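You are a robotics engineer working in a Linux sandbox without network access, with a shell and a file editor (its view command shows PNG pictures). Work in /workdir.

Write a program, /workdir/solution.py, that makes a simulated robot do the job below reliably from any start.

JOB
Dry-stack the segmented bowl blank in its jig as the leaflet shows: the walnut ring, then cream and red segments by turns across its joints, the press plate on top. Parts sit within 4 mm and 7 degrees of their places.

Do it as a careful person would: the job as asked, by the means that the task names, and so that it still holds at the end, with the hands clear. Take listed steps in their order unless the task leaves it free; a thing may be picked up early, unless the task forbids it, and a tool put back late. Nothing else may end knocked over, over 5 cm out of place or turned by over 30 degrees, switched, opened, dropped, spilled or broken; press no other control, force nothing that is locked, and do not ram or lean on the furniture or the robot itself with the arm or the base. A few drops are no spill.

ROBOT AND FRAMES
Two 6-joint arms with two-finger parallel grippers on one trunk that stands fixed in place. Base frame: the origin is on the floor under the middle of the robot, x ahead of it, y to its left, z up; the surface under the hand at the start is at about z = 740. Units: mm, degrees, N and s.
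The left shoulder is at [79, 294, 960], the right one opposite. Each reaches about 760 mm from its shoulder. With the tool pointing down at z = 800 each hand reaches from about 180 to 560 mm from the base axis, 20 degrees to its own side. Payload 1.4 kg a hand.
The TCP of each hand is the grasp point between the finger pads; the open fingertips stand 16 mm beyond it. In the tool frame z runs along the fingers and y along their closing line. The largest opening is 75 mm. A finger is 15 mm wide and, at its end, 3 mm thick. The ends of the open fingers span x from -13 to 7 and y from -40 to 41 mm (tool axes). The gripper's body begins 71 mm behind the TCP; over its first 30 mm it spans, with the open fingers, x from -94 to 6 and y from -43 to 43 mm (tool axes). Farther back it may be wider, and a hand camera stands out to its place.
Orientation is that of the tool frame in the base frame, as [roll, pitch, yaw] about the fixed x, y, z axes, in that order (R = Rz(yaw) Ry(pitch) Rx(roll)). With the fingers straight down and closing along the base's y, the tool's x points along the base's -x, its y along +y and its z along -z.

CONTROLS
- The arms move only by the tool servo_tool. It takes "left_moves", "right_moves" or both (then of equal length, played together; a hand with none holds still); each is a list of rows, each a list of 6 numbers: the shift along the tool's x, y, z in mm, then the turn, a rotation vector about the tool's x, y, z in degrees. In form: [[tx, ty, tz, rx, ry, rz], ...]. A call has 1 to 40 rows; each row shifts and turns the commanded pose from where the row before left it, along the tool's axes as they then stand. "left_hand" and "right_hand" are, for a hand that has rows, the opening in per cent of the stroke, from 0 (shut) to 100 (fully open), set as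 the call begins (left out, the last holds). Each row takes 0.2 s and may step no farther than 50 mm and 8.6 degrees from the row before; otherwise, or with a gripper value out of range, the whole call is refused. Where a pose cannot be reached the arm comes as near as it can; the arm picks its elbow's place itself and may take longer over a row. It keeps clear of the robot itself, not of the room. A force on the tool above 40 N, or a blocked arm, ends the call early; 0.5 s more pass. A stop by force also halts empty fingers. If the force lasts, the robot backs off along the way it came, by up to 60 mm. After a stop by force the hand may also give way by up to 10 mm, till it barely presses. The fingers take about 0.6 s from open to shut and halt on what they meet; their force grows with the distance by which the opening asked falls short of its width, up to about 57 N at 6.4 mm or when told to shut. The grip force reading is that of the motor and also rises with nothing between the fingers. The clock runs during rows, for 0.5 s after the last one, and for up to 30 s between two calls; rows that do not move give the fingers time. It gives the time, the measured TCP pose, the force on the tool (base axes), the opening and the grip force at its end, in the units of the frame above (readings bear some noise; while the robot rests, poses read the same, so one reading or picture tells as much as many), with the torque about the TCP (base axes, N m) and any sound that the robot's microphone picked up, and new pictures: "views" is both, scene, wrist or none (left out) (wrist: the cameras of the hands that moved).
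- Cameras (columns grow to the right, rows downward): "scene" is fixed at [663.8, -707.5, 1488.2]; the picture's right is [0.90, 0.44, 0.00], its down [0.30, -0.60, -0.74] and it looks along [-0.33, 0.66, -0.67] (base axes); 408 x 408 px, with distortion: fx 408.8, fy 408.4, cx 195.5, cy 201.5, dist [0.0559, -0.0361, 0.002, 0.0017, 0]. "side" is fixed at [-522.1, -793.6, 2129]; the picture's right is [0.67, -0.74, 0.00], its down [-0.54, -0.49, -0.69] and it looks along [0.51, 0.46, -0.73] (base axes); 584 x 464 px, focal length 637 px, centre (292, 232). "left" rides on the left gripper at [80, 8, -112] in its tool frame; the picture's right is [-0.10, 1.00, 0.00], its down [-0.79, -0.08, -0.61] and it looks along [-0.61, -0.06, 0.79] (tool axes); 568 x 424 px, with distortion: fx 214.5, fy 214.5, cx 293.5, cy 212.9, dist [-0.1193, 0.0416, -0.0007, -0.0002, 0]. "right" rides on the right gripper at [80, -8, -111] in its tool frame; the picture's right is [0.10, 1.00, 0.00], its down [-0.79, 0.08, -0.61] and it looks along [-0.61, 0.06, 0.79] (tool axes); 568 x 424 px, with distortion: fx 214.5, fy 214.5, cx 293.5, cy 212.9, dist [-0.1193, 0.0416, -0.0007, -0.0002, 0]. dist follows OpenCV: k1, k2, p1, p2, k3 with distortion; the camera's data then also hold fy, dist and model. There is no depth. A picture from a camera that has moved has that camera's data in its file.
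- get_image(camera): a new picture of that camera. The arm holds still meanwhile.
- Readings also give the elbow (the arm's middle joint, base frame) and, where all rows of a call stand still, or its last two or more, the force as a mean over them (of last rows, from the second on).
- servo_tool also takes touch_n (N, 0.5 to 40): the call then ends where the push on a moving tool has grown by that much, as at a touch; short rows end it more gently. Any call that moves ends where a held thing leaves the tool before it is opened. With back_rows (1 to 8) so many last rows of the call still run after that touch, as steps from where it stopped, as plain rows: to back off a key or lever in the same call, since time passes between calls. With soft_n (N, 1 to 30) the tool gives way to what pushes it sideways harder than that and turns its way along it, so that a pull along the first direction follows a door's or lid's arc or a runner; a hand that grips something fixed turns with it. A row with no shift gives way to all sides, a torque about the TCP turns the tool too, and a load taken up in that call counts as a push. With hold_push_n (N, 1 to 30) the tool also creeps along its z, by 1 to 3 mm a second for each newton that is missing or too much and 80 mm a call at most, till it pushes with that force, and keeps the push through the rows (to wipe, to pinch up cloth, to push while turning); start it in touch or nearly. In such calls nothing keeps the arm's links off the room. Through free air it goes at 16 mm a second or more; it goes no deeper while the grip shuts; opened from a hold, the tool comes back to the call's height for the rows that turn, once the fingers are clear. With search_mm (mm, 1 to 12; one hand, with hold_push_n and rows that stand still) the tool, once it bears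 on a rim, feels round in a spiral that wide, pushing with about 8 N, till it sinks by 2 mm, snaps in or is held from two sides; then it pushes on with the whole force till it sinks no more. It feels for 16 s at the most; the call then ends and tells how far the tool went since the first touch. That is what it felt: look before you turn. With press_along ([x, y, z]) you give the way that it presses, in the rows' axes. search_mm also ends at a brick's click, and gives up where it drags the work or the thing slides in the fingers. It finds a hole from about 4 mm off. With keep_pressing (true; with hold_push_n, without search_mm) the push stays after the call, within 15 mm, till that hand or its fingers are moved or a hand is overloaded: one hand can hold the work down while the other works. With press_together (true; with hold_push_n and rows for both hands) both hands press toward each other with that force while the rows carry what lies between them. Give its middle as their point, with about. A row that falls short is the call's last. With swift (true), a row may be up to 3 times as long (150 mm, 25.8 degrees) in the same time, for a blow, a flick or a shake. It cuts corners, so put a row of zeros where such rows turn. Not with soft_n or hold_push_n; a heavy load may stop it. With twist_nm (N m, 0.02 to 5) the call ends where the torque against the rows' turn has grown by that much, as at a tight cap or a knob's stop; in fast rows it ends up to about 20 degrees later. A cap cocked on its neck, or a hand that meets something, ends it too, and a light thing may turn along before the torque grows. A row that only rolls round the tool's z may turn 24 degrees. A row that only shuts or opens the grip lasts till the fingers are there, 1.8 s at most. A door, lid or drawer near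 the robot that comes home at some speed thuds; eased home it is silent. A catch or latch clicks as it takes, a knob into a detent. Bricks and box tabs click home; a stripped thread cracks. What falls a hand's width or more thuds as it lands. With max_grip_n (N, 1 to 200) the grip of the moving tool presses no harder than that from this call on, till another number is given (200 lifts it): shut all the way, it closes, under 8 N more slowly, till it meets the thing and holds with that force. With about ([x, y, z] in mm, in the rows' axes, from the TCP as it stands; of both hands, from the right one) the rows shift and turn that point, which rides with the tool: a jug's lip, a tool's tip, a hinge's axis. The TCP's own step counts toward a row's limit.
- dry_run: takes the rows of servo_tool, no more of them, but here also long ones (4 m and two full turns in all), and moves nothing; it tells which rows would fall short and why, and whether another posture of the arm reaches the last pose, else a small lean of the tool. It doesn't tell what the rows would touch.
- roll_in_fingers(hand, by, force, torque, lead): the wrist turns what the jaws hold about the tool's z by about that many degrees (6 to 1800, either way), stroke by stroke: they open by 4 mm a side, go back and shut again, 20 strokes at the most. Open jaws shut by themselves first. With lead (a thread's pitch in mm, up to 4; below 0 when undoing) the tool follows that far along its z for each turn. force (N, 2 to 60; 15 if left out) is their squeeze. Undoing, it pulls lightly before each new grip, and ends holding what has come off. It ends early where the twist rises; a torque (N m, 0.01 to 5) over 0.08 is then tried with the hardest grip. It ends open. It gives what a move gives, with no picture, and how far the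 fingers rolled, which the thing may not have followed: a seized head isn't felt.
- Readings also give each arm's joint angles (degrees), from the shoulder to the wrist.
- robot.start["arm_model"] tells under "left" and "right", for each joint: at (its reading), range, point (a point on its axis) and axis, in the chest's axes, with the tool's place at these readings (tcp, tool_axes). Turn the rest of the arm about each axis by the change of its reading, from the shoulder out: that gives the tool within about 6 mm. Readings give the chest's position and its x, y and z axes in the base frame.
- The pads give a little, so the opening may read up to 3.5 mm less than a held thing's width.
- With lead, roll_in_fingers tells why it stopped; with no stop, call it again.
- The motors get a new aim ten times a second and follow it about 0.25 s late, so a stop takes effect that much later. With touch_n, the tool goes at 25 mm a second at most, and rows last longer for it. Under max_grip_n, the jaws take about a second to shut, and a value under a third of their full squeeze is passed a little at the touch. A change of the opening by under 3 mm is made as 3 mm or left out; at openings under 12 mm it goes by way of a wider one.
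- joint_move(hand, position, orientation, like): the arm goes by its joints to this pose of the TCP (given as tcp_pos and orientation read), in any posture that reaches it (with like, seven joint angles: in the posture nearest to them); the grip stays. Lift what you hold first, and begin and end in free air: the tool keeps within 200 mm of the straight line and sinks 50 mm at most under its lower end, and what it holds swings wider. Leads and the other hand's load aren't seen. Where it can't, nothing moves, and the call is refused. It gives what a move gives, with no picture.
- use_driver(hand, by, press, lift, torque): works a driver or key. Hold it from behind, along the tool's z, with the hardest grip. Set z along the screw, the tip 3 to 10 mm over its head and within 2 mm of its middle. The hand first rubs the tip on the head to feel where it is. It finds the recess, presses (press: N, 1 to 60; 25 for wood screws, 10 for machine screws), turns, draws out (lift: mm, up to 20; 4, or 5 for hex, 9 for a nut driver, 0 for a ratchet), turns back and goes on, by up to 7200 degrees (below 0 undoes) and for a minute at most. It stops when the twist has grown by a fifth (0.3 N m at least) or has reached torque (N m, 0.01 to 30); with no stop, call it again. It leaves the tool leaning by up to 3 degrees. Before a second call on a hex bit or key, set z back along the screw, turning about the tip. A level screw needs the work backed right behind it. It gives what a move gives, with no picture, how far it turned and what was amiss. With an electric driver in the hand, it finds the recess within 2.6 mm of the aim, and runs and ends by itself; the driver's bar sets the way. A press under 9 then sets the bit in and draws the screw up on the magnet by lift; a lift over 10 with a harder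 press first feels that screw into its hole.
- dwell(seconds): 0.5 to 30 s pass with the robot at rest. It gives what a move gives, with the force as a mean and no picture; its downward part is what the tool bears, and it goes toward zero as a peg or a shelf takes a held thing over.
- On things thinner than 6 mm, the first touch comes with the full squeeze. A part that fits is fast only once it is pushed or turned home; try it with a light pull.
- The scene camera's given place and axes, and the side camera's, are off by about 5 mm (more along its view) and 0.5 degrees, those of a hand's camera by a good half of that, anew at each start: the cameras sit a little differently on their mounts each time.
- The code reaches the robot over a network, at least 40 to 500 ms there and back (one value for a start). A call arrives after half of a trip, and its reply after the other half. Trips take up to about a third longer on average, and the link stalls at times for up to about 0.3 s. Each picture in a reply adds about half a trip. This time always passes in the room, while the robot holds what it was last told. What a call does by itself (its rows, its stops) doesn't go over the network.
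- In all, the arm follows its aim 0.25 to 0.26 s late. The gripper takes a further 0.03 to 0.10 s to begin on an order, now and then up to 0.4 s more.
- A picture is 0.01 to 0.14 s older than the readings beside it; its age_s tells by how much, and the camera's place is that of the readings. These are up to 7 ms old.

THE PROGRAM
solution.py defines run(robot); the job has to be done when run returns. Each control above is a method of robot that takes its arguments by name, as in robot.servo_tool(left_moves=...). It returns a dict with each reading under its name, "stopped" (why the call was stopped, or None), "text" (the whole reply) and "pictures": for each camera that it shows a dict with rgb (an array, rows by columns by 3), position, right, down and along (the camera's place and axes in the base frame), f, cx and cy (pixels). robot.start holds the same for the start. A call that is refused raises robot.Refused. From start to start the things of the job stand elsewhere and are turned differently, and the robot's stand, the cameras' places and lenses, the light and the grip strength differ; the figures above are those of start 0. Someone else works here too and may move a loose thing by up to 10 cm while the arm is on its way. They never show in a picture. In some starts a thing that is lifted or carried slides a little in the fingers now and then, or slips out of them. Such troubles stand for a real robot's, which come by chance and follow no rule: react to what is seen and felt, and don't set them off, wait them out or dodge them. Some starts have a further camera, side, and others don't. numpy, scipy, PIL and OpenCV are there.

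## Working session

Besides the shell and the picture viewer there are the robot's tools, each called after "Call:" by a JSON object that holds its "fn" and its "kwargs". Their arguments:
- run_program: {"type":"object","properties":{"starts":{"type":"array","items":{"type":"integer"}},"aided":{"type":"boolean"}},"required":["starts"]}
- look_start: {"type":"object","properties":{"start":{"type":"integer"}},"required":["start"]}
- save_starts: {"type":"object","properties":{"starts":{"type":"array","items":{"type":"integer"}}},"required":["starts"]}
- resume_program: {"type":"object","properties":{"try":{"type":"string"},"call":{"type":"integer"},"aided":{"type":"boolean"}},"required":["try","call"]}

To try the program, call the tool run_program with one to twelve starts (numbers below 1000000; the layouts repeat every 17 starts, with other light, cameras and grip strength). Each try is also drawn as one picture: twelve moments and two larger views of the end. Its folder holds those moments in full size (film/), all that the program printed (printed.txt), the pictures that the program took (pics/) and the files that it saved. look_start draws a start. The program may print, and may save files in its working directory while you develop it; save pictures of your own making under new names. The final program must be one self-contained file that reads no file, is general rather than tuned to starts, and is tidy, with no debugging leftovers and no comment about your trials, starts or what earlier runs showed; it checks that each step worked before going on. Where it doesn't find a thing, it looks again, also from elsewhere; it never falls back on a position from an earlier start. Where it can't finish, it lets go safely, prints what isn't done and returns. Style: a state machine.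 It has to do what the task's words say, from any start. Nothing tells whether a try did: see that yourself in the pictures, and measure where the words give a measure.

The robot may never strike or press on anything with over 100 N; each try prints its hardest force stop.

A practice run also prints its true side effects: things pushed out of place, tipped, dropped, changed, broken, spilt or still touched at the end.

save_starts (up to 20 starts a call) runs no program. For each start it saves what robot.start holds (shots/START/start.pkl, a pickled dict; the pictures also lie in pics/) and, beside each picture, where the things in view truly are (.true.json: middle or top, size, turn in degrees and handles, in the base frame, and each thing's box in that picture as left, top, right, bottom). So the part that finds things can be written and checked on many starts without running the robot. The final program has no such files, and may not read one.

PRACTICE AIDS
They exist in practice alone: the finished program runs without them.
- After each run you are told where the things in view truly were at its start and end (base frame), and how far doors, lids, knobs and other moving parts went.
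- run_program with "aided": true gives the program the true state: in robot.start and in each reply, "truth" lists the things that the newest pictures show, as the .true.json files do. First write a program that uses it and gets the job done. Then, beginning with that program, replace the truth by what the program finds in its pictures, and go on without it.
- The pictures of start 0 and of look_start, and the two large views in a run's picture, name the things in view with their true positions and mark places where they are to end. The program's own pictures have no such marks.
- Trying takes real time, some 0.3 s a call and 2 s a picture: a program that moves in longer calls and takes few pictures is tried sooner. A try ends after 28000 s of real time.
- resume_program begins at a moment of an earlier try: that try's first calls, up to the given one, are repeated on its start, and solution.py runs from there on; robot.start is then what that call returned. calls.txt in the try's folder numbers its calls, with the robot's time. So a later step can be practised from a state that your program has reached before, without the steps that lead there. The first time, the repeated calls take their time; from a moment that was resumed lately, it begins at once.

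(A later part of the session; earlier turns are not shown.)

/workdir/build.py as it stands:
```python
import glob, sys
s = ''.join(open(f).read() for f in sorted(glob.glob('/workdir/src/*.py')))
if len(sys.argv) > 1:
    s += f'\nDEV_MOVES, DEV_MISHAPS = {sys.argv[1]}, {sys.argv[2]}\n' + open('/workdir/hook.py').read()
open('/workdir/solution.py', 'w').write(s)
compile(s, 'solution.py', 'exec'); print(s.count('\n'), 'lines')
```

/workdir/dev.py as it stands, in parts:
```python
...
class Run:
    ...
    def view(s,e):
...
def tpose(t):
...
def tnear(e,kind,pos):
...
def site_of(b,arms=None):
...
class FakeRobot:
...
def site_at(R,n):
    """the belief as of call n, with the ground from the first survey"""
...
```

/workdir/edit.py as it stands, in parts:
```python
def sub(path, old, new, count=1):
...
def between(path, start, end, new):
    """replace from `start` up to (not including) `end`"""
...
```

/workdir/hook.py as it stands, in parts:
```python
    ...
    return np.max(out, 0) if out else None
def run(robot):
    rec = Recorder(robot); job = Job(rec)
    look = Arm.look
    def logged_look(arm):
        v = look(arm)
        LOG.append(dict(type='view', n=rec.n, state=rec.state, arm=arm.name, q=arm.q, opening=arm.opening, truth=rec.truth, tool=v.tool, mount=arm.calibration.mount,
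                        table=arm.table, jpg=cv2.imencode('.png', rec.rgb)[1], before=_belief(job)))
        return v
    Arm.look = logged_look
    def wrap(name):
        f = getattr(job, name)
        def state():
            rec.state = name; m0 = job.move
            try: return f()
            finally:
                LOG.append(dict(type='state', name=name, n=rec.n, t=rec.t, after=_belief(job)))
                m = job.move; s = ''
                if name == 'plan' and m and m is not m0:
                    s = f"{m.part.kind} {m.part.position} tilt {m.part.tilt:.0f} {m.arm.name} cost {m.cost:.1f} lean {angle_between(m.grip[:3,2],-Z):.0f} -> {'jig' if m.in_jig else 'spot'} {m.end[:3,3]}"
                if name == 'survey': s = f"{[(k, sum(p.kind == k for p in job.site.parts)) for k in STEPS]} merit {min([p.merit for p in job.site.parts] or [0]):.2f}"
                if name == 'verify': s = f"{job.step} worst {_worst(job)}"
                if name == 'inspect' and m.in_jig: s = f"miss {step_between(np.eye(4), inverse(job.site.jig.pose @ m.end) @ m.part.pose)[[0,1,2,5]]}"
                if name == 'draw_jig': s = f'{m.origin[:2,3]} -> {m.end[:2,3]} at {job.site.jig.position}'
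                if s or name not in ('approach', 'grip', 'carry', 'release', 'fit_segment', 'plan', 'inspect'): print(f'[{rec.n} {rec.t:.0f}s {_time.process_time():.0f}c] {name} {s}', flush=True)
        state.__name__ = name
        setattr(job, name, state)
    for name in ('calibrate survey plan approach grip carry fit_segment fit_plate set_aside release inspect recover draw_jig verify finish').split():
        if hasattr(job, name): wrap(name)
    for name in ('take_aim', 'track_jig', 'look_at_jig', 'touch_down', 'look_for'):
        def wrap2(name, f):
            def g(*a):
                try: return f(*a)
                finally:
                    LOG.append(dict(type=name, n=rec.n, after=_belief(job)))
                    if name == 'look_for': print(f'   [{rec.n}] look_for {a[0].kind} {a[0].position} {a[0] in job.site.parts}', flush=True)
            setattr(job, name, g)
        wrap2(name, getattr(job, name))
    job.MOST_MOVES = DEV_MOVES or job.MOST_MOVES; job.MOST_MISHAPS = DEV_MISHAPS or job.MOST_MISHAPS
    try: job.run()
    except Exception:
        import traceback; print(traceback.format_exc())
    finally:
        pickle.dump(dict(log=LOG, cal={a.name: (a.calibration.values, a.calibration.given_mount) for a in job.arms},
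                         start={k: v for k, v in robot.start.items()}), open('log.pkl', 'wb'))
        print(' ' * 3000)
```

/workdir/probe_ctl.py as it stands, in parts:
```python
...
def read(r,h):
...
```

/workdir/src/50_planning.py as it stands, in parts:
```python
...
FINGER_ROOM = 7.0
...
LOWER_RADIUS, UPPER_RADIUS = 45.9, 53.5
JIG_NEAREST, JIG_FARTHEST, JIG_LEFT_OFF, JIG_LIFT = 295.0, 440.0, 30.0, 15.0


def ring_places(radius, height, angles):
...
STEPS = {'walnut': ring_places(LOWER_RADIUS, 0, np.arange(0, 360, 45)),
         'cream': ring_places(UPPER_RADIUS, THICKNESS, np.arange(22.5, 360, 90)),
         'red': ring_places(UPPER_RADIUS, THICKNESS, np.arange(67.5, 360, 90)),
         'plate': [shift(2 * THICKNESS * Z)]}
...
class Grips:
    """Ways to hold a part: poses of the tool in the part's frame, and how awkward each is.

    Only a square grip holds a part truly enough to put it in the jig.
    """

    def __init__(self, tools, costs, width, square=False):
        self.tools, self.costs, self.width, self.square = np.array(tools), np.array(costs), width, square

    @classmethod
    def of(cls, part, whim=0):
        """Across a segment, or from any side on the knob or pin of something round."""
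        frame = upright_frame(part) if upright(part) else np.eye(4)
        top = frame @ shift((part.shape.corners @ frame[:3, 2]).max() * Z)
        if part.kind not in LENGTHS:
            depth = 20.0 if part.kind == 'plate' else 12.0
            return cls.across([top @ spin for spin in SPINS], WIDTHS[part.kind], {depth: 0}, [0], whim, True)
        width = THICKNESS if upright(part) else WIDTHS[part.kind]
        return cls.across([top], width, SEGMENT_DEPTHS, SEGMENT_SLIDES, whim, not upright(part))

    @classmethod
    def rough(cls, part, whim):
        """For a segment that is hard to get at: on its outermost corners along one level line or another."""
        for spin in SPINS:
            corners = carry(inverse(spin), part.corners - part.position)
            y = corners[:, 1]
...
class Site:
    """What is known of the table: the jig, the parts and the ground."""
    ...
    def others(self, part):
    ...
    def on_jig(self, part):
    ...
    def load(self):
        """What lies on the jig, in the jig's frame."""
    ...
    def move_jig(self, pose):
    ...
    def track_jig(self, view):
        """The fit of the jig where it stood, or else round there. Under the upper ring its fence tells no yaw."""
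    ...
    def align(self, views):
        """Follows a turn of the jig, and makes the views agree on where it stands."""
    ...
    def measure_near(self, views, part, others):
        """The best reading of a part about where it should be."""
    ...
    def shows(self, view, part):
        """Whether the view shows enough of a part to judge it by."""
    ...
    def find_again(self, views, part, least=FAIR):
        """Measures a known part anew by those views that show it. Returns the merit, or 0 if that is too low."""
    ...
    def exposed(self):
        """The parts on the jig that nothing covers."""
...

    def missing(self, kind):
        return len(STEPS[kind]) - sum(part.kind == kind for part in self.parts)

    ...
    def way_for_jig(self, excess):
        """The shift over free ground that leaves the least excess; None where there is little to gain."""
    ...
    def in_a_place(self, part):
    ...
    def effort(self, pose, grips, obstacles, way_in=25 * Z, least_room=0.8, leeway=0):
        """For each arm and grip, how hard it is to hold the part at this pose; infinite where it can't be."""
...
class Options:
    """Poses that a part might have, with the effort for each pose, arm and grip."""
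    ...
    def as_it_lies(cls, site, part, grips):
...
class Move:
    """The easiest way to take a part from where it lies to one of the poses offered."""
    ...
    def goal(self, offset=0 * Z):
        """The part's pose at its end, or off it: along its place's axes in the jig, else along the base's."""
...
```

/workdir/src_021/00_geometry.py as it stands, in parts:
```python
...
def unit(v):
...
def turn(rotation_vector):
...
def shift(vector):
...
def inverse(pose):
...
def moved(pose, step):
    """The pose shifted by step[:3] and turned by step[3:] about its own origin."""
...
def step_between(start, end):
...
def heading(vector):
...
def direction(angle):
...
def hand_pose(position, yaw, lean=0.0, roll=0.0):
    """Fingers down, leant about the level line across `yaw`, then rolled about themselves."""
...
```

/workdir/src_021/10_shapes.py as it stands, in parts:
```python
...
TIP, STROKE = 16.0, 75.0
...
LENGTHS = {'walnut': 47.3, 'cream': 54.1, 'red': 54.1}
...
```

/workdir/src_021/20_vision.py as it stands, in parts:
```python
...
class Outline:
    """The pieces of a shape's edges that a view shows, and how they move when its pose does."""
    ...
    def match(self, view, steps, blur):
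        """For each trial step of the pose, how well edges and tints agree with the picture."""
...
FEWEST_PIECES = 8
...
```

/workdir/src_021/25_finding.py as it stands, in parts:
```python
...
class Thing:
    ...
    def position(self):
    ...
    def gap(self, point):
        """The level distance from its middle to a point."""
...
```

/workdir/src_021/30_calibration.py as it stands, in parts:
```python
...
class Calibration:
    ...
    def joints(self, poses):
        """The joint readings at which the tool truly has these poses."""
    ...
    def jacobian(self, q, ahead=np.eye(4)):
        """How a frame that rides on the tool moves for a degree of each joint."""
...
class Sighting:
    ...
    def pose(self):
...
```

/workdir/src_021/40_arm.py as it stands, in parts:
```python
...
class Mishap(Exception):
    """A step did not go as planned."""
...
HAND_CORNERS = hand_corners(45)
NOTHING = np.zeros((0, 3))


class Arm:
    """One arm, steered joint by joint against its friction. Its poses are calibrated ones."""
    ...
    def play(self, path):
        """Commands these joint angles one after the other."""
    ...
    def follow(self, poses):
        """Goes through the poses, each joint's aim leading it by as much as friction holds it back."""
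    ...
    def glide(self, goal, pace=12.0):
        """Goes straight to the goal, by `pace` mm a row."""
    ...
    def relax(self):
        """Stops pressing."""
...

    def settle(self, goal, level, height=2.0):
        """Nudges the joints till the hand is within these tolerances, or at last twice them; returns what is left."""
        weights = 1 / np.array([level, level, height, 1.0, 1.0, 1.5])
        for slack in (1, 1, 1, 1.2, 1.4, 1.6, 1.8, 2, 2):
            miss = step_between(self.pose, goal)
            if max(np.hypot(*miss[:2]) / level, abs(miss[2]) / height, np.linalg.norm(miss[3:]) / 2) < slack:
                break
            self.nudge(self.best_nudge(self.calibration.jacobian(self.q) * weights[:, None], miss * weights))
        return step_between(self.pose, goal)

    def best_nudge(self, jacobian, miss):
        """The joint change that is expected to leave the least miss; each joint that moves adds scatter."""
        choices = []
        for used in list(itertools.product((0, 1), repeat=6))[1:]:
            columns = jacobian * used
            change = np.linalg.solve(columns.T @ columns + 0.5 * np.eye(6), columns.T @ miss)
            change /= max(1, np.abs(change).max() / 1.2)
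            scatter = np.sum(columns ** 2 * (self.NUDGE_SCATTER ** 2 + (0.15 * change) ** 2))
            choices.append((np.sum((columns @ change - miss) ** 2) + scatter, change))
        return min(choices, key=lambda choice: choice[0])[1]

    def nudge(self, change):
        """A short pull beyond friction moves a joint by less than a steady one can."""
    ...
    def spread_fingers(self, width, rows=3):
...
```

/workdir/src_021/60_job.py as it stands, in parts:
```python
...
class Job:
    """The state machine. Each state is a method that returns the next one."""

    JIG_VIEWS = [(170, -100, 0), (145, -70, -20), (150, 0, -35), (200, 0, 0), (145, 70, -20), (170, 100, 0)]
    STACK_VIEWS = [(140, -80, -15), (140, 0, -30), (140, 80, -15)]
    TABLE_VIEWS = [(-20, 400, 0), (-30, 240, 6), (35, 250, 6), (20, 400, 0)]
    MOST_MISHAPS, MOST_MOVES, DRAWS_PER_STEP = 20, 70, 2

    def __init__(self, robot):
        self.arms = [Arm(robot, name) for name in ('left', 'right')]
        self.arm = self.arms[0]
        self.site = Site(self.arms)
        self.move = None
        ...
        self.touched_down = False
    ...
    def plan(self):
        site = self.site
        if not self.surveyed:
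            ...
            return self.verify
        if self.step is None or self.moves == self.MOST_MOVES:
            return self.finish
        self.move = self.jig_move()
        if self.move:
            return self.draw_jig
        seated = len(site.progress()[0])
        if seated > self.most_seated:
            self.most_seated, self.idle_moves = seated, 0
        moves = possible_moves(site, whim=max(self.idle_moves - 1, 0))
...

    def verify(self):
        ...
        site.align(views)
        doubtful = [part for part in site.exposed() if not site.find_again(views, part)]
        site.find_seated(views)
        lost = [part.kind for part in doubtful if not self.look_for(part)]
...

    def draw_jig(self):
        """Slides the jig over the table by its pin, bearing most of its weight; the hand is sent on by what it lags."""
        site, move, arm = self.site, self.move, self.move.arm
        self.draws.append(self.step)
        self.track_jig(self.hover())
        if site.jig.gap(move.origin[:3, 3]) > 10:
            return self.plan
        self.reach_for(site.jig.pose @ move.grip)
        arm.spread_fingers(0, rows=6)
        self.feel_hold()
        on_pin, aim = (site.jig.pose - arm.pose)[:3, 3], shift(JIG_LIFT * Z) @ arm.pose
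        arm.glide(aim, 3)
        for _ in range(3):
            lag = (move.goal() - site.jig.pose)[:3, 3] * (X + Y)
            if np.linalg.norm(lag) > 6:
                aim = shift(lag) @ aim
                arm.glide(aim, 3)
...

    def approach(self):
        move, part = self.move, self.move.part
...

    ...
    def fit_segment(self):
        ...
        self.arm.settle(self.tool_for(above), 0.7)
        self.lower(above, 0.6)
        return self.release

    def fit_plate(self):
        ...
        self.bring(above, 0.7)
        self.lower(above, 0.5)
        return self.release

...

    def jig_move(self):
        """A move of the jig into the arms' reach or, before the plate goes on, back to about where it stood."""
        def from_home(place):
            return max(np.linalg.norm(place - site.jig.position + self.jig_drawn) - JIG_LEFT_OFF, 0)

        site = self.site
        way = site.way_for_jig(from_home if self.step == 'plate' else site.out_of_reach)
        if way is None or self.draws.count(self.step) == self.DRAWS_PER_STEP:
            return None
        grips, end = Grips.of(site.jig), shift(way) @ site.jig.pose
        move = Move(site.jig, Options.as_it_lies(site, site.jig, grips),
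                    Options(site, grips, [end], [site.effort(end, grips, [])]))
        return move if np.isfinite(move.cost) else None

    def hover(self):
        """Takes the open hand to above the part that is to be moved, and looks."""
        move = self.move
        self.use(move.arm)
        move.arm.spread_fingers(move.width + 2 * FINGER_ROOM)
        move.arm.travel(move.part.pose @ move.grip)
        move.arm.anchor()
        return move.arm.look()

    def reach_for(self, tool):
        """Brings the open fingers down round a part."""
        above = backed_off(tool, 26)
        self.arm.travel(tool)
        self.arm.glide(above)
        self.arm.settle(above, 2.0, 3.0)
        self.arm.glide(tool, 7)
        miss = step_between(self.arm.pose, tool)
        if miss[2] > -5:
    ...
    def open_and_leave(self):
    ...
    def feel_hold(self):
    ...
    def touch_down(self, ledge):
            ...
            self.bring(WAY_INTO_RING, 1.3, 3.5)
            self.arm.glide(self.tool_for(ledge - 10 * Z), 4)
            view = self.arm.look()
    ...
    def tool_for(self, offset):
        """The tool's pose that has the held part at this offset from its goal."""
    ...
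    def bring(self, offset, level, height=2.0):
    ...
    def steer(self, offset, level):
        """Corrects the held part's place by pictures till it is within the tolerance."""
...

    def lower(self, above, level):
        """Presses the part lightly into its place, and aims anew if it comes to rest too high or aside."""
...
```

Call:
{"fn": "run_program", "kwargs": {"starts": [13,16,5], "aided": true}}

```text
start 13: the program ran to its end; ended at 1080 s after 708 calls; force stops 0; side effects: none; picture: runs/023_start13/film.png
truly, at the start (base frame, mm): ring jig middle [504.0, 32.0, 779.0], turned -78.0 degrees; walnut segment middle [347.0, 233.0, 758.0], turned -48.0 degrees; walnut segment middle [377.0, 375.0, 758.0], turned -96.0 degrees; walnut segment middle [374.0, 440.0, 758.0], turned -95.0 degrees; walnut segment middle [415.0, 229.0, 758.0], turned 36.0 degrees; walnut segment middle [422.0, 343.0, 758.0], turned -94.0 degrees; walnut segment middle [435.0, 423.0, 758.0], turned 83.0 degrees; walnut segment middle [475.0, 245.0, 758.0], turned -93.0 degrees; walnut segment middle [547.0, 212.0, 758.0], turned -69.0 degrees; maple segment middle [369.0, -232.0, 758.0], turned -63.0 degrees; padauk segment middle [354.0, -309.0, 758.0], turned 158.0 degrees; maple segment middle [459.0, -206.0, 758.0], turned -84.0 degrees; padauk segment middle [469.0, -279.0, 758.0], turned -131.0 degrees; maple segment middle [523.0, -206.0, 758.0], turned -96.0 degrees; padauk segment middle [465.0, -413.0, 749.0], turned -68.0 degrees; maple segment middle [587.0, -206.0, 758.0], turned -95.0 degrees
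truly, at the end (base frame, mm): ring jig middle [504.0, 32.0, 779.0], turned -78.0 degrees; walnut segment middle [349.0, 233.0, 758.0], turned -48.0 degrees; walnut segment middle [378.0, 375.0, 758.0], turned -96.0 degrees; walnut segment middle [375.0, 439.0, 758.0], turned -95.0 degrees; walnut segment middle [416.0, 228.0, 758.0], turned 36.0 degrees; walnut segment middle [422.0, 343.0, 758.0], turned -94.0 degrees; walnut segment middle [435.0, 423.0, 758.0], turned 83.0 degrees; walnut segment middle [477.0, 245.0, 758.0], turned -95.0 degrees; walnut segment middle [548.0, 212.0, 758.0], turned -69.0 degrees; maple segment middle [370.0, -232.0, 758.0], turned -63.0 degrees; padauk segment middle [356.0, -310.0, 758.0], turned 159.0 degrees; maple segment middle [462.0, -206.0, 758.0], turned -84.0 degrees; padauk segment middle [470.0, -278.0, 758.0], turned -132.0 degrees; maple segment middle [524.0, -207.0, 758.0], turned -96.0 degrees; padauk segment middle [464.0, -413.0, 749.0], turned -69.0 degrees; maple segment middle [591.0, -207.0, 758.0], turned -96.0 degrees
112

start 16: the program ran to its end; ended at 966 s after 614 calls; force stops 0; side effects: none; picture: runs/023_start16/film.png
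truly, at the start (base frame, mm): ring jig middle [480.0, 22.0, 779.0], turned -90.0 degrees; walnut segment middle [369.0, 217.0, 758.0], turned -90.0 degrees; walnut segment middle [371.0, 307.0, 758.0], turned -96.0 degrees; walnut segment middle [361.0, 430.0, 758.0], turned 149.0 degrees; walnut segment middle [437.0, 195.0, 758.0], turned 66.0 degrees; walnut segment middle [431.0, 306.0, 758.0], turned -88.0 degrees; walnut segment middle [432.0, 396.0, 758.0], turned -94.0 degrees; walnut segment middle [494.0, 215.0, 758.0], turned -87.0 degrees; walnut segment middle [589.0, 184.0, 758.0], turned 13.0 degrees; maple segment middle [398.0, -217.0, 758.0], turned 22.0 degrees; padauk segment middle [395.0, -318.0, 758.0], turned 110.0 degrees; maple segment middle [456.0, -188.0, 758.0], turned -80.0 degrees; padauk segment middle [479.0, -306.0, 758.0], turned -81.0 degrees; maple segment middle [520.0, -183.0, 758.0], turned -92.0 degrees; padauk segment middle [580.0, -355.0, 753.0], turned -172.0 degrees; maple segment middle [589.0, -152.0, 758.0], turned 91.0 degrees
truly, at the end (base frame, mm): ring jig middle [480.0, 22.0, 779.0], turned -90.0 degrees; walnut segment middle [370.0, 217.0, 758.0], turned -91.0 degrees; walnut segment middle [371.0, 307.0, 758.0], turned -95.0 degrees; walnut segment middle [363.0, 432.0, 758.0], turned 148.0 degrees; walnut segment middle [440.0, 193.0, 758.0], turned 66.0 degrees; walnut segment middle [433.0, 306.0, 758.0], turned -88.0 degrees; walnut segment middle [432.0, 396.0, 758.0], turned -94.0 degrees; walnut segment middle [497.0, 214.0, 758.0], turned -87.0 degrees; walnut segment middle [590.0, 183.0, 758.0], turned 12.0 degrees; maple segment middle [399.0, -219.0, 758.0], turned 22.0 degrees; padauk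 segment middle [397.0, -317.0, 758.0], turned 110.0 degrees; maple segment middle [459.0, -187.0, 758.0], turned -80.0 degrees; padauk segment middle [484.0, -305.0, 758.0], turned -81.0 degrees; maple segment middle [523.0, -184.0, 758.0], turned -91.0 degrees; padauk segment middle [580.0, -355.0, 753.0], turned -174.0 degrees; maple segment middle [590.0, -152.0, 758.0], turned 91.0 degrees
104

start 5: the program ran to its end; ended at 1052 s after 640 calls; force stops 0; side effects: none; picture: runs/023_start5/film.png
truly, at the start (base frame, mm): ring jig middle [430.0, 122.0, 779.0], turned -90.0 degrees; walnut segment middle [302.0, 282.0, 758.0], turned 125.0 degrees; walnut segment middle [321.0, 399.0, 758.0], turned -99.0 degrees; walnut segment middle [328.0, 531.0, 758.0], turned 138.0 degrees; walnut segment middle [373.0, 273.0, 758.0], turned -126.0 degrees; walnut segment middle [376.0, 411.0, 758.0], turned 48.0 degrees; walnut segment middle [400.0, 491.0, 758.0], turned -47.0 degrees; walnut segment middle [440.0, 301.0, 758.0], turned -90.0 degrees; walnut segment middle [515.0, 292.0, 758.0], turned 174.0 degrees; maple segment middle [343.0, -93.0, 758.0], turned -84.0 degrees; padauk segment middle [318.0, -156.0, 758.0], turned 4.0 degrees; maple segment middle [407.0, -92.0, 758.0], turned -83.0 degrees; padauk segment middle [417.0, -233.0, 758.0], turned 59.0 degrees; maple segment middle [471.0, -92.0, 758.0], turned -95.0 degrees; padauk segment middle [476.0, -215.0, 758.0], turned -90.0 degrees; maple segment middle [567.0, -50.0, 758.0], turned -153.0 degrees
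truly, at the end (base frame, mm): ring jig middle [430.0, 122.0, 779.0], turned -90.0 degrees; walnut segment middle [302.0, 282.0, 758.0], turned 125.0 degrees; walnut segment middle [323.0, 399.0, 758.0], turned -99.0 degrees; walnut segment middle [329.0, 533.0, 758.0], turned 137.0 degrees; walnut segment middle [373.0, 273.0, 758.0], turned -126.0 degrees; walnut segment middle [377.0, 412.0, 758.0], turned 47.0 degrees; walnut segment middle [401.0, 493.0, 758.0], turned -46.0 degrees; walnut segment middle [441.0, 299.0, 758.0], turned -90.0 degrees; walnut segment middle [515.0, 293.0, 758.0], turned 175.0 degrees; maple segment middle [368.0, -140.0, 758.0], turned -86.0 degrees; padauk segment middle [318.0, -157.0, 758.0], turned 4.0 degrees; maple segment middle [409.0, -91.0, 758.0], turned -83.0 degrees; padauk segment middle [417.0, -231.0, 758.0], turned 59.0 degrees; maple segment middle [471.0, -91.0, 758.0], turned -95.0 degrees; padauk segment middle [479.0, -215.0, 758.0], turned -90.0 degrees; maple segment middle [568.0, -51.0, 758.0], turned -153.0 degrees
the fingers do not hold the cream part
104
```

```bash
cd /workdir && python low1.py 023; python - <<'E'
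import glob,pickle,numpy as np
np.set_printoptions(precision=2,suppress=True,linewidth=200)
D=[d for f in glob.glob('runs/023_*/low.pkl') for d in pickle.load(open(f,'rb'))]
for nm in dict.fromkeys(d['name'] for d in D):
    S=[d for d in D if d['name']==nm]
    dq=np.array([d['q1']-d['q0'] for d in S]); print(nm,'nudges',np.mean([d['nn'] for d in S]),dq.mean(0),dq.std(0), 'm1 lat',np.mean([np.hypot(*d['m1'][:2]) for d in S]), 'z>1',np.mean([d['m2'][2]>1 for d in S]))
E
```

```text
s45_3 0 12 mean [ 0.1   0.06  4.12 -0.17  0.2  -0.6   0.32  0.6  -0.27] sd [0.24 0.29 0.78 0.66 0.35 1.21 0.22 0.52 0.68] max lat 2.1 z 0.9 >1.6: 0.08
s45_3 70 68 mean [ 0.04 -0.02  4.12 -0.02 -0.04 -0.09  0.25  0.5  -0.06] sd [0.24 0.27 0.9  0.31 0.47 0.22 0.25 0.25 0.28] max lat 1.3 z 0.9 >1.6: 0.00
s25_2 0 12 mean [ 0.04  0.03  1.59  0.12 -0.07  0.01  0.34  0.99  0.08] sd [0.24 0.33 0.56 0.98 0.75 1.07 0.13 0.76 0.96] max lat 3.1 z 1.8 >1.6: 0.17
s25_2 70 68 mean [0.05 0.   2.32 0.11 0.09 0.02 0.31 0.55 0.06] sd [0.24 0.3  0.67 0.43 0.49 0.44 0.22 0.39 0.47] max lat 2.5 z 2.3 >1.6: 0.03
s45_6 0 12 mean [ 0.03 -0.18  3.91 -0.44 -0.01 -1.13  0.45  0.83 -0.47] sd [0.24 0.26 1.16 0.83 0.44 1.5  0.23 0.62 0.82] max lat 2.6 z -0.0 >1.6: 0.08
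s45_6 70 68 mean [ 0.16 -0.01  4.13  0.16  0.01 -0.1   0.37  0.55 -0.  ] sd [0.24 0.27 0.79 0.29 0.51 0.19 0.27 0.26 0.23] max lat 1.1 z 0.5 >1.6: 0.00
s30_1 0 12 mean [-0.02 -0.04  3.09  0.7  -0.15  0.98  0.44  1.19  0.72] sd [0.23 0.3  1.06 2.   0.47 2.22 0.26 1.82 1.98] max lat 7.2 z 8.1 >1.6: 0.08
s30_1 70 68 mean [ 0.12 -0.04  2.8   0.17 -0.08  0.1   0.38  0.57  0.05] sd [0.3  0.23 0.73 0.37 0.49 0.44 0.26 0.29 0.27] max lat 1.4 z 1.9 >1.6: 0.00
s45_3 nudges 0.7375 [-0.    0.78  0.01 -0.03 -0.    0.  ] [0.06 0.21 0.1  0.1  0.05 0.05] m1 lat 0.5593884504343577 z>1 0.0
s25_2 nudges 1.275 [-0.02  0.46  0.01 -0.03 -0.01 -0.01] [0.06 0.18 0.15 0.12 0.06 0.05] m1 lat 0.5381004648941337 z>1 0.075
s45_6 nudges 0.925 [-0.01  0.85 -0.04  0.01 -0.02  0.01] [0.06 0.26 0.17 0.18 0.06 0.05] m1 lat 0.5698794563879144 z>1 0.0
s30_1 nudges 1.0375 [-0.    0.52 -0.   -0.02 -0.01  0.  ] [0.06 0.19 0.17 0.11 0.06 0.06] m1 lat 0.5357542684132774 z>1 0.075
```

```bash
cd /workdir && cat > cov0.py <<'E'
from dev import *
# covered walnuts measured in the verify views (3 together) and inspect views, against the truth
out=[]
for name in sys.argv[1:]:
    R=Run(name); 
    for st in [e for e in R.log if e['type']=='state' and e['name'] in('verify','inspect')]:
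        prev=max([x['n'] for x in R.log if x['type']=='state' and x['n']<st['n']],default=0)
        V=[e for e in R.views if prev<e['n']<=st['n']][:3]
        if not V or st['after']['jig'] is None: continue
        S=site_of(st['after']); 
        if any(p.kind=='plate' and S.on_jig(p) for p in S.parts): continue
        cov=[p for p in S.parts if p.kind=='walnut' and S.on_jig(p) and p not in S.exposed()]
        J=[t for t in V[0]['truth'] or [] if t['name']=='ring jig']
        if not cov or not J or st['name']=='inspect' and S.jig.gap(V[0]['tool'][:3,3])>70: continue
        views=[R.view(e) for e in V]
        if st['name']=='verify': S.align(views)
        Jt=tpose(J[0]); Jt=Jt@turn(-45*round(step_between(S.jig.pose,Jt)[5]/45)*Z)
        for p in cov:
            pl=min(STEPS['walnut'],key=lambda pl:np.linalg.norm((S.jig.pose@pl-p.pose)[:3,3]))
            t=tnear(V[0],'walnut',(Jt@pl)[:3,3]); 
            if t is None: continue
            mt=step_between(np.eye(4),inverse(Jt@pl)@tpose(t))
            if np.hypot(*mt[:2])>10: continue
            sh=[v for v in views if S.shows(v,p)]
            m0=step_between(np.eye(4),inverse(S.jig.pose@pl)@p.pose)
            nup=sum(o.position[2]>p.position[2]+6 and o.gap(p.position)<30 for o in S.parts)
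            if sh:
                f=S.measure_near(sh,p,S.others(p)); m=step_between(np.eye(4),inverse(S.jig.pose@pl)@f.pose)
                out.append((name,st['n'],st['name'],nup,len(sh),f.merit,m[[0,1,5]],m0[[0,1,5]],mt[[0,1,5]]))
            else: out.append((name,st['n'],st['name'],nup,0,0,m0[[0,1,5]],m0[[0,1,5]],mt[[0,1,5]]))
pickle.dump(out,open(f'/tmp/cov_{sys.argv[1]}.pkl','wb'))
E
(python cov0.py 021_start47 021_start13 021_start16 021_start34 &  python cov0.py 021_start50 021_start44 021_start31; wait)
cat > cov1.py <<'E'
import glob,pickle,numpy as np
np.set_printoptions(precision=2,suppress=True,linewidth=200)
D=[d for f in glob.glob('/tmp/cov_*.pkl') for d in pickle.load(open(f,'rb'))]
for st in('inspect','verify'):
  for nup in(1,2):
    A=[d for d in D if d[2]==st and d[3]==nup]; S=[d for d in A if d[4]]
    if not S: print(st,nup,len(A),'none shown'); continue
    E=np.array([d[6]-d[8] for d in S]); E0=np.array([d[7]-d[8] for d in S]); M=np.array([d[5] for d in S])
    print(st,nup,len(A),'shown',len(S),'merit',np.percentile(M,[2,10,50,90]),'err',E.mean(0),E.std(0),np.abs(E).max(0),'old',E0.std(0))
for d in D:
    if (np.hypot(*d[8][:2])>3 and d[2]=='verify') or np.hypot(*d[6][:2])>2.6: print(*d[:5],round(d[5],2),*d[6:])
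E
python cov1.py
```

```text
inspect 1 216 shown 43 merit [0.66 0.76 0.84 0.96] err [-0.11  0.26 -0.34] [0.84 0.5  0.92] [2.13 1.26 4.25] old [0.93 0.6  0.59]
inspect 2 153 none shown
verify 1 126 shown 61 merit [0.67 0.73 0.86 0.95] err [ 0.01  0.2  -0.17] [0.89 0.47 0.97] [1.64 1.32 4.53] old [0.95 0.62 0.55]
verify 2 159 none shown
021_start50 1034 verify 2 0 0 [-0.42  0.29 -0.18] [-0.42  0.29 -0.18] [-0.44 -3.1  -0.  ]
021_start50 1057 verify 2 0 0 [-0.42  0.29 -0.18] [-0.42  0.29 -0.18] [-0.95 -2.86  1.  ]
021_start47 587 verify 1 0 0 [-0.67  0.71 -0.36] [-0.67  0.71 -0.36] [-0.54 -4.23 -1.  ]
021_start47 768 verify 2 0 0 [-0.67  0.71 -0.36] [-0.67  0.71 -0.36] [-0.54 -4.23  0.  ]
021_start47 789 verify 2 0 0 [-0.67  0.71 -0.36] [-0.67  0.71 -0.36] [-0.68 -4.72  0.  ]
```

```bash
cd /workdir && cat > cov2.py <<'E'
from dev import *
DR=np.arange(-8,3.1,0.5)
out=[]
for name in sys.argv[1:]:
    R=Run(name); 
    for st in [e for e in R.log if e['type']=='state' and e['name']=='verify']:
        prev=max([x['n'] for x in R.log if x['type']=='state' and x['n']<st['n']],default=0)
        V=[e for e in R.views if prev<e['n']<=st['n']][:3]
        if not V or st['after']['jig'] is None: continue
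        S=site_of(st['after']); 
        if any(p.kind=='plate' and S.on_jig(p) for p in S.parts): continue
        cov=[p for p in S.parts if p.kind=='walnut' and S.on_jig(p) and p not in S.exposed()]
        J=[t for t in V[0]['truth'] or [] if t['name']=='ring jig']
        if not cov or not J: continue
        views=[R.view(e) for e in V]; S.align(views)
        Jt=tpose(J[0]); Jt=Jt@turn(-45*round(step_between(S.jig.pose,Jt)[5]/45)*Z)
        for p in cov:
            pl=min(STEPS['walnut'],key=lambda pl:np.linalg.norm((S.jig.pose@pl-p.pose)[:3,3]))
            t=tnear(V[0],'walnut',(Jt@pl)[:3,3]); 
            if t is None: continue
            mt=step_between(np.eye(4),inverse(Jt@pl)@tpose(t))
            if np.hypot(*mt[:2])>10: continue
            m0=step_between(np.eye(4),inverse(S.jig.pose@pl)@p.pose)
            res=[]
            for fake in (0,4):
                pose=p.pose@shift(fake*Y)
                steps=np.outer(DR,np.r_[pose[:3,1],0,0,0]); sc=np.zeros(len(DR)); n=0
                for v in views:
                    O=Outline(v,p.shape,pose,S.others(p))
                    if O.count: sc+=O.count*O.match(v,steps,0.8); n+=O.count
                res.append((n,sc/max(n,1)))
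            out.append((name,st['n'],m0[1],mt[1],res))
pickle.dump(out,open(f'/tmp/cv2_{sys.argv[1]}.pkl','wb'))
E
(python cov2.py 021_start47 021_start13 021_start16 021_start34 &  python cov2.py 021_start50 021_start44 021_start31 020_start11; wait)
cat > cov3.py <<'E'
import glob,pickle,numpy as np
np.set_printoptions(precision=2,suppress=True,linewidth=200)
DR=np.arange(-8,3.1,0.5)
D=[d for f in glob.glob('/tmp/cv2_*.pkl') for d in pickle.load(open(f,'rb'))]
for k,fake in enumerate((0,4)):
    E=np.array([d[2]+fake+DR[d[4][k][1].argmax()]-d[3] for d in D]); N=np.array([d[4][k][0] for d in D]); P=np.array([d[4][k][1].max() for d in D])
    print(fake,len(D),'n',np.percentile(N,[0,5,50,95]),'peak',np.percentile(P,[0,5,50,95]),'err',E.mean(),E.std(),np.percentile(E,[0,1,5,50,95,99,100]))
    for d,e in zip(D,E):
        if abs(e)>2 or d[3]<-2.7: print('  ',d[:2],round(d[2],1),round(d[3],1),round(e,1),d[4][k][0],d[4][k][1][::2])
E
python cov3.py | head -60
```

```text
0 333 n [ 5.  10.  22.  42.4] peak [0.63 0.75 0.95 1.2 ] err 0.5543815123520555 0.4832918585719903 [-0.59 -0.5  -0.19  0.52  1.39  1.62  2.6 ]
   ('021_start50', 1034) 0.3 -3.1 1.4 11 [0.12 0.13 0.12 0.18 0.58 1.08 1.19 0.88 0.39 0.12 0.04 0.04]
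   ('021_start50', 1057) 0.3 -2.9 1.2 12 [0.15 0.17 0.17 0.23 0.53 0.98 1.16 0.97 0.56 0.2  0.04 0.  ]
   ('021_start44', 740) 0.6 -0.5 2.6 26 [0.18 0.25 0.27 0.26 0.23 0.24 0.35 0.5  0.64 0.7  0.68 0.59]
   ('021_start47', 587) 0.7 -4.2 0.9 26 [0.26 0.36 0.58 0.87 0.96 0.85 0.67 0.54 0.45 0.38 0.31 0.26]
   ('021_start47', 768) 0.7 -4.2 0.4 18 [0.29 0.38 0.66 0.99 1.06 0.85 0.61 0.46 0.33 0.23 0.19 0.23]
   ('021_start47', 789) 0.7 -4.7 0.9 18 [0.29 0.39 0.68 1.   1.06 0.85 0.6  0.42 0.3  0.21 0.2  0.25]
4 333 n [ 9. 12. 27. 52.] peak [0.27 0.51 0.78 1.01] err 0.7015286594992026 0.7778266014077938 [-0.59 -0.5  -0.24  0.63  1.62  2.61  9.6 ]
   ('021_start50', 731) 0.3 -2.3 9.6 15 [0.07 0.06 0.09 0.18 0.28 0.32 0.29 0.16 0.09 0.2  0.28 0.51]
   ('021_start50', 1034) 0.5 -0.9 2.4 15 [0.27 0.29 0.34 0.38 0.4  0.4  0.35 0.25 0.13 0.04 0.04 0.05]
   ('021_start50', 1034) 0.3 -3.1 0.9 13 [ 0.42  0.57  0.59  0.44  0.25  0.16  0.08 -0.07 -0.14 -0.16 -0.03  0.23]
   ('021_start50', 1057) 0.0 -1.3 2.3 14 [0.23 0.19 0.25 0.41 0.57 0.63 0.57 0.42 0.24 0.14 0.13 0.15]
   ('021_start50', 1057) 0.3 -2.9 1.2 14 [0.37 0.68 0.82 0.71 0.51 0.32 0.12 0.09 0.08 0.07 0.06 0.04]
   ('021_start44', 740) 0.6 -0.5 2.1 23 [0.25 0.27 0.38 0.54 0.67 0.71 0.68 0.59 0.46 0.34 0.26 0.2 ]
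   ('021_start31', 737) 0.8 0.6 2.7 12 [0.3  0.27 0.28 0.35 0.44 0.49 0.53 0.52 0.42 0.34 0.29 0.25]
   ('020_start11', 910) 0.8 -0.8 3.1 14 [0.26 0.26 0.29 0.35 0.38 0.39 0.38 0.25 0.15 0.13 0.1  0.08]
   ('020_start11', 965) 0.8 -0.8 3.6 15 [0.23 0.22 0.24 0.32 0.36 0.35 0.37 0.3  0.17 0.12 0.1  0.09]
   ('021_start47', 587) 0.7 -4.2 0.9 44 [0.67 0.61 0.5  0.41 0.33 0.27 0.22 0.18 0.13 0.08 0.06 0.08]
   ('021_start47', 768) 0.7 -4.2 0.9 20 [0.76 0.64 0.51 0.42 0.32 0.24 0.24 0.28 0.31 0.3  0.25 0.21]
   ('021_start47', 789) 0.7 -4.7 1.4 21 [0.74 0.62 0.49 0.37 0.29 0.23 0.22 0.24 0.26 0.25 0.24 0.22]
```

```bash
cd /workdir && python - <<'E'
from edit import *
between(A, "    def settle(self", "    def best_nudge", '''    def settle(self, goal, level, height=2.0, rise=RISE):
        """Nudges the joints till the hand is within these tolerances, or at last twice them; returns what is left.

        A miss along `rise`, a step of the pose that goes up by 1 mm, counts as height alone.
        """
        shear = np.eye(6) - np.outer(rise - RISE, RISE)
        weights = 1 / np.array([level, level, height, 1.0, 1.0, 1.5])
        for slack in (1, 1, 1, 1.2, 1.4, 1.6, 1.8, 2, 2):
            miss = shear @ step_between(self.pose, goal)
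            if max(np.hypot(*miss[:2]) / level, abs(miss[2]) / height, np.linalg.norm(miss[3:]) / 2) < slack:
                break
            self.nudge(self.best_nudge(shear @ self.calibration.jacobian(self.q) * weights[:, None], miss * weights))
        return shear @ step_between(self.pose, goal)

    def set_down(self, goal, height, level):
        """Comes down from this height by the shoulder alone, since a hand that presses with several joints skids."""
        swing = self.calibration.jacobian(self.calibration.joints(goal)) @ SHOULDER
        rise = swing / swing[2]
        if self.pose[2, 3] > goal[2, 3] + height + 3:
            self.glide(shift(height * Z) @ goal, 4)
        miss = self.settle(moved(goal, height * rise), level, 0.55 * height, rise)
        stroke = max(2 * height + 1 - miss[2], 0) / -swing[2] * np.array([1, 2, 3, 3, 3]) / 3
        self.play(self.q + (stroke[:, None] + self.FRICTION + self.drag) * SHOULDER)

    def haul(self, way, lift=0.0):
        """Shifts the hand against a load, sending it on in short stages by what it lags. Returns the way gained."""
        start, aim = self.pose[:3, 3], shift(lift * Z) @ self.pose
        self.glide(aim, 3)
        for _ in range(int(np.linalg.norm(way) / 12) + 6):
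            lag = start + way - self.pose[:3, 3]
            ahead = lag @ unit(way)
            if ahead < 3:
                break
            lag -= max(ahead - 15, 0) * unit(way)
            self.follow([shift(lag * share) @ aim for share in np.linspace(0, 1, 8)[1:]])
            aim = shift(lag) @ aim
        gained = self.pose[:3, 3] - start
        self.glide(self.pose)
        return gained * (X + Y)

''')
sub(A, "NOTHING = np.zeros((0, 3))\n", "NOTHING = np.zeros((0, 3))\nSHOULDER = np.eye(6)[1]  # among the joints\nRISE = np.eye(6)[2]  # among the steps of a pose\n")

sub(P, "JIG_NEAREST, JIG_FARTHEST, JIG_LEFT_OFF, JIG_LIFT = 295.0, 440.0, 30.0, 15.0\n",
       "JIG_NEAREST, JIG_FARTHEST, JIG_LEFT_OFF, JIG_LIFT = 295.0, 440.0, 30.0, 15.0\nPUSH_REACH, PUSH_GAP, PUSH_LEAN = 90.0, 10.0, -35.0\n")
sub(P, '''    @classmethod
    def across(cls''', '''    @classmethod
    def pushing(cls, jig, way):
        """The backs of the open fingers just short of the jig's rim, leant away from its load."""
        tools = [hand_pose(jig.position - (PUSH_REACH + PUSH_GAP) * unit(way) + up * Z, heading(way), PUSH_LEAN)
                 for up in (2, 6)]
        return cls(inverse(jig.pose) @ tools, [0, 1], STROKE - 2 * FINGER_ROOM)

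    @classmethod
    def across(cls''')
sub(P, '''    def missing(self, kind):''', '''    def gauge(self, views, part):
        """Follows a covered segment's slide into or out of the ring by what still shows of its edges."""
        slides = np.outer(np.arange(-7, 4, 0.5), np.r_[part.pose[:3, 1], 0, 0, 0])
        outlines = [(view, Outline(view, part.shape, part.pose, self.others(part))) for view in views]
        count = sum(outline.count for _, outline in outlines)
        if count >= FEWEST_PIECES:
            score = sum(outline.count * outline.match(view, slides, 0.8) for view, outline in outlines if outline.count)
            if score.max() / count > max(score[~slides.any(1)].item() / count + 0.25, 0.6):
                part.pose = moved(part.pose, slides[score.argmax()])

    def missing(self, kind):''')

sub(J, '''        if self.step is None or self.moves == self.MOST_MOVES:
            return self.finish
        self.move = self.jig_move()
        if self.move:
            return self.draw_jig
''', '''        self.move = self.jig_move()
        if self.move:
            return self.draw_jig if self.step else self.push_jig
        if self.step is None or self.moves == self.MOST_MOVES:
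            return self.finish
''')
sub(J, '''        doubtful = [part for part in site.exposed() if not site.find_again(views, part)]
''', '''        exposed = site.exposed()
        doubtful = [part for part in exposed if not site.find_again(views, part)]
        for part in site.parts:
            if part.kind in LENGTHS and part not in exposed and site.in_a_place(part):
                site.gauge(views, part)
''')
between(J, "    def draw_jig(self)", "    def approach(self)", '''    def draw_jig(self):
        """Slides the jig into the arms' reach by its pin, bearing part of its weight."""
        way = self.reach_for_jig()
        self.arm.spread_fingers(0, rows=6)
        self.feel_hold()
        gained = self.arm.haul(way, JIG_LIFT)
        self.feel_hold()
        return self.leave_jig(gained)

    def push_jig(self):
        """Slides the jig back by its rim, which leaves the stack at rest."""
        way = self.reach_for_jig()
        gap = PUSH_GAP * unit(way)
        return self.leave_jig(self.arm.haul(way + gap) - gap)

''')
between(J, "    def jig_move(self)", "    def hover(self)", '''    def jig_move(self):
        """A move of the jig into the arms' reach or, when all is stacked, back to about where it stood."""
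        def from_home(place):
            return max(np.linalg.norm(place - site.jig.position + self.jig_drawn) - JIG_LEFT_OFF, 0)

        site = self.site
        way = site.way_for_jig(site.out_of_reach if self.step else from_home)
        if way is None or self.draws.count(self.step) == self.DRAWS_PER_STEP:
            return None
        grips, end = Grips.of(site.jig) if self.step else Grips.pushing(site.jig, way), shift(way) @ site.jig.pose
        move = Move(site.jig, Options.as_it_lies(site, site.jig, grips),
                    Options(site, grips, [end], [site.effort(end, grips, [])]))
        return move if np.isfinite(move.cost) else None

    def reach_for_jig(self):
        """Brings the hand to the jig and returns the way that the jig has to go."""
        site, move = self.site, self.move
        self.draws.append(self.step)
        self.track_jig(self.hover())
        if site.jig.gap(move.origin[:3, 3]) > 10:
            raise Mishap('the jig has been moved')
        self.reach_for(site.jig.pose @ move.grip)
        return (move.goal() - site.jig.pose)[:3, 3] * (X + Y)

    def leave_jig(self, gained):
        self.site.move_jig(shift(gained) @ self.site.jig.pose)
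        self.jig_drawn += gained
        self.open_and_leave()
        return self.verify

''')
sub(J, "self.arm.glide(self.tool_for(ledge - 10 * Z), 4)", "self.arm.set_down(self.tool_for(ledge), 7.0, 2.0)")
between(J, "    def lower(self", "\n\ndef run(robot)", '''    def lower(self, above):
        """Presses the part lightly into its place, and aims anew if it comes to rest too high or aside."""
        for attempt in range(3):
            if attempt:
                self.bring(above, 0.7)
            if self.move.part.kind == 'plate':
                self.steer(above, 0.5)
                self.arm.glide(self.tool_for(-6 * Z), 3)
            else:
                self.steer(above, 0.9)
                self.arm.set_down(self.tool_for(0 * Z), 3.5, 0.6)
            self.feel_hold()
            miss = step_between(self.tool_for(0 * Z), self.arm.pose)
            if miss[2] < 3.5 + attempt and np.hypot(*miss[:2]) < 1.6 + 0.5 * attempt:
                self.arm.relax()
                return
        raise Mishap('the part does not go down into its place')
''')
sub(J, "self.lower(above, 0.6)", "self.lower(above)"); sub(J, "self.lower(above, 0.5)", "self.lower(above)")
s=open('hook.py').read().replace("recover draw_jig verify","recover draw_jig push_jig verify").replace("if name == 'draw_jig'","if name in ('draw_jig', 'push_jig')"); open('hook.py','w').write(s)
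E
cat > push0.py <<'E'
from dev import *
# offline: the push-back move in finished runs, and the gauge under the plate
for name in sys.argv[1:]:
    R=Run(name); S=site_at(R,10**6); j=Job(FakeRobot(R.start)); j.arms=S.arms; j.site=S; j.step=None
    for ang in (140,160,200,230,270):
        j.jig_drawn=65*direction(ang); t=time.time(); m=j.jig_move()
        print(name,ang,m and (m.arm.name,round(m.cost,1),(m.end-m.origin)[:3,3],m.arm.calibration.joints(S.jig.pose@m.grip).round()))
    V=[e for e in R.views if e['state']=='verify'][-3:]; views=[R.view(e) for e in V]; S.align(views)
    J=[t for t in V[0]['truth'] if t['name']=='ring jig']; Jt=tpose(J[0]); Jt=Jt@turn(-45*round(step_between(S.jig.pose,Jt)[5]/45)*Z)
    for p in S.parts:
        if p.kind in LENGTHS:
            pl=min(STEPS[p.kind],key=lambda pl:np.linalg.norm((S.jig.pose@pl-p.pose)[:3,3])); t=tnear(V[0],p.kind,(Jt@pl)[:3,3])
            r=lambda: step_between(np.eye(4),inverse(S.jig.pose@pl)@p.pose)[1]
            a=r(); n=sum(Outline(v,p.shape,p.pose,S.others(p)).count for v in views); S.gauge(views,p)
            print(f"{p.kind[0]}{n}: {a:.1f}>{r():.1f} ({step_between(np.eye(4),inverse(Jt@pl)@tpose(t))[1]:.1f})",end='  ')
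    print()
E
python push0.py 021_start13 021_start50 021_start44 021_start47
```

```text
021_start13 140 ('left', np.float64(0.1), array([ 26.81, -22.5 ,   0.  ]), array([ 27.,  27., 131., -13.,  83.,  -7.]))
021_start13 160 ('left', np.float64(0.1), array([ 32.89, -11.97,   0.  ]), array([ 37.,  27., 131., -12., 100.,  18.]))
021_start13 200 ('right', np.float64(0.1), array([32.89, 11.97,  0.  ]), array([ 48.,  37., 112.,  -1., 106.,  24.]))
021_start13 230 ('right', np.float64(0.1), array([22.5 , 26.81,  0.  ]), array([ 36.,  35., 115.,  -5.,  82., -11.]))
021_start13 270 ('right', np.float64(0.3), array([ 0., 35.,  0.]), array([ 25.,  49.,  86.,  28.,  58., -61.]))
w0: 0.7>0.7 (0.2)  w0: 0.5>0.5 (-0.5)  w0: 0.5>0.5 (0.7)  w0: 0.8>0.8 (-0.3)  w0: 0.6>0.6 (-0.1)  w0: 0.0>0.0 (-1.0)  w0: 0.4>0.4 (0.2)  w0: -0.7>-0.7 (0.4)  c43: 0.3>0.3 (0.1)  c22: 1.4>1.4 (1.5)  c46: 0.8>0.8 (0.3)  c17: -0.1>-0.1 (-0.7)  r64: 0.4>0.4 (0.2)  r20: -0.1>-0.1 (-0.9)  r46: 1.0>1.0 (0.2)  r12: -0.9>-0.9 (-52.4)  
021_start50 140 ('left', np.float64(0.1), array([ 30.31, -17.5 ,   0.  ]), array([ 38.,  34., 117., -10.,  94.,   2.]))
021_start50 160 ('left', np.float64(0.1), array([ 32.89, -11.97,   0.  ]), array([ 42.,  35., 115.,  -6., 102.,  14.]))
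021_start50 200 ('right', np.float64(0.1), array([32.89, 11.97,  0.  ]), array([ 39.,  33., 118.,  -7., 102.,  17.]))
021_start50 230 ('right', np.float64(0.1), array([22.5 , 26.81,  0.  ]), array([ 27.,  34., 117.,  -6.,  78., -18.]))
021_start50 270 ('right', np.float64(0.4), array([ 0., 35.,  0.]), array([ 17.,  51.,  82.,  34.,  58., -69.]))
w0: 0.3>0.3 (1.3)  w0: 0.5>0.5 (-0.0)  w0: -0.0>-0.0 (-0.6)  w0: 1.1>1.1 (1.6)  w0: 1.1>1.1 (-0.3)  w0: 0.0>0.0 (-1.3)  w0: 0.3>0.3 (-2.9)  w0: 0.3>0.3 (-1.2)  c15: 0.5>2.0 (-0.5)  c51: 1.0>1.0 (2.1)  c38: -1.6>-1.6 (-1.9)  c29: -1.6>-1.6 (-2.7)  r17: 0.3>0.3 (-0.1)  r45: -1.9>-1.9 (-2.4)  r19: 1.0>1.0 (-51.7)  r65: -0.8>-0.8 (0.1)  
021_start44 140 ('left', np.float64(0.1), array([ 26.81, -22.5 ,   0.  ]), array([ 41.,  26., 131., -15.,  90.,  -0.]))
021_start44 160 ('left', np.float64(0.1), array([ 32.89, -11.97,   0.  ]), array([ 50.,  29., 126.,  -9., 106.,  24.]))
021_start44 200 ('right', np.float64(0.1), array([32.89, 11.97,  0.  ]), array([ 45.,  26., 132., -11., 103.,  20.]))
021_start44 230 ('right', np.float64(0.1), array([22.5 , 26.81,  0.  ]), array([ 30.,  26., 133., -12.,  77., -17.]))
021_start44 270 ('right', np.float64(0.2), array([ 0., 35.,  0.]), array([ 18.,  40., 104.,  24.,  56., -69.]))
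w0: 0.9>0.9 (0.2)  w0: 0.1>0.1 (0.3)  w0: 0.9>0.9 (0.9)  w0: 0.4>0.4 (0.3)  w0: 0.2>0.2 (-0.5)  w0: 0.6>0.6 (0.1)  w0: 0.6>0.6 (-0.5)  w0: 1.1>1.1 (0.2)  c67: 1.0>1.0 (1.1)  c15: 0.1>0.1 (-0.3)  c16: -1.7>-1.7 (-2.1)  c44: 0.8>0.8 (1.5)  r19: 0.7>0.7 (1.2)  r18: 0.6>0.6 (0.6)  r71: 0.7>0.7 (-52.8)  r42: -0.7>-0.7 (-1.0)  
021_start47 140 ('left', np.float64(0.1), array([ 26.81, -22.5 ,   0.  ]), array([ 27.,  28., 130., -12.,  83.,  -8.]))
021_start47 160 ('left', np.float64(0.1), array([ 32.89, -11.97,   0.  ]), array([ 36.,  28., 129., -12., 100.,  17.]))
021_start47 200 ('right', np.float64(0.1), array([32.89, 11.97,  0.  ]), array([ 47.,  37., 110.,  -0., 105.,  23.]))
021_start47 230 ('right', np.float64(0.1), array([22.5 , 26.81,  0.  ]), array([ 36.,  36., 114.,  -4.,  82., -12.]))
021_start47 270 ('right', np.float64(0.4), array([ 0., 35.,  0.]), array([ 24.,  50.,  83.,  30.,  58., -61.]))
w0: 0.4>0.4 (0.4)  w0: 1.4>1.4 (0.2)  w0: 0.9>0.9 (0.4)  w0: 0.7>0.7 (-4.7)  w0: -0.5>-0.5 (-1.5)  w0: 0.4>0.4 (0.9)  w0: 0.5>0.5 (0.1)  w0: 0.2>0.2 (-0.7)  c41: -0.4>-0.4 (-0.5)  c21: 0.7>0.7 (0.5)  c11: -1.2>-1.2 (-2.3)  c52: 0.6>0.6 (0.7)  r47: 1.2>1.2 (1.0)  r15: -0.9>-0.9 (-2.2)  r64: 0.6>0.6 (-0.0)  r14: -0.1>-0.1 (-52.8)  
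```

```bash
cd /workdir && python - <<'E'
from edit import *
sub(J, "DRAWS_PER_STEP = 20, 70, 2", "DRAWS_PER_STEP = 20, 70, 3")
s=open('hook.py').read()
s=s.replace("    job.MOST_MOVES =", '''    gauge = Site.gauge
    def logged_gauge(site, views, part):
        p = part.pose; gauge(site, views, part)
        if part.pose is not p: print(f'   [{rec.n}] gauged {part.kind} {(inverse(site.jig.pose) @ p)[:3, 3]} by {(inverse(p) @ part.pose)[1, 3]:.1f}', flush=True)
    Site.gauge = logged_gauge
    job.MOST_MOVES =''')
open('hook.py','w').write(s)
E
python build.py 45 8
```

```text
2217 lines
```

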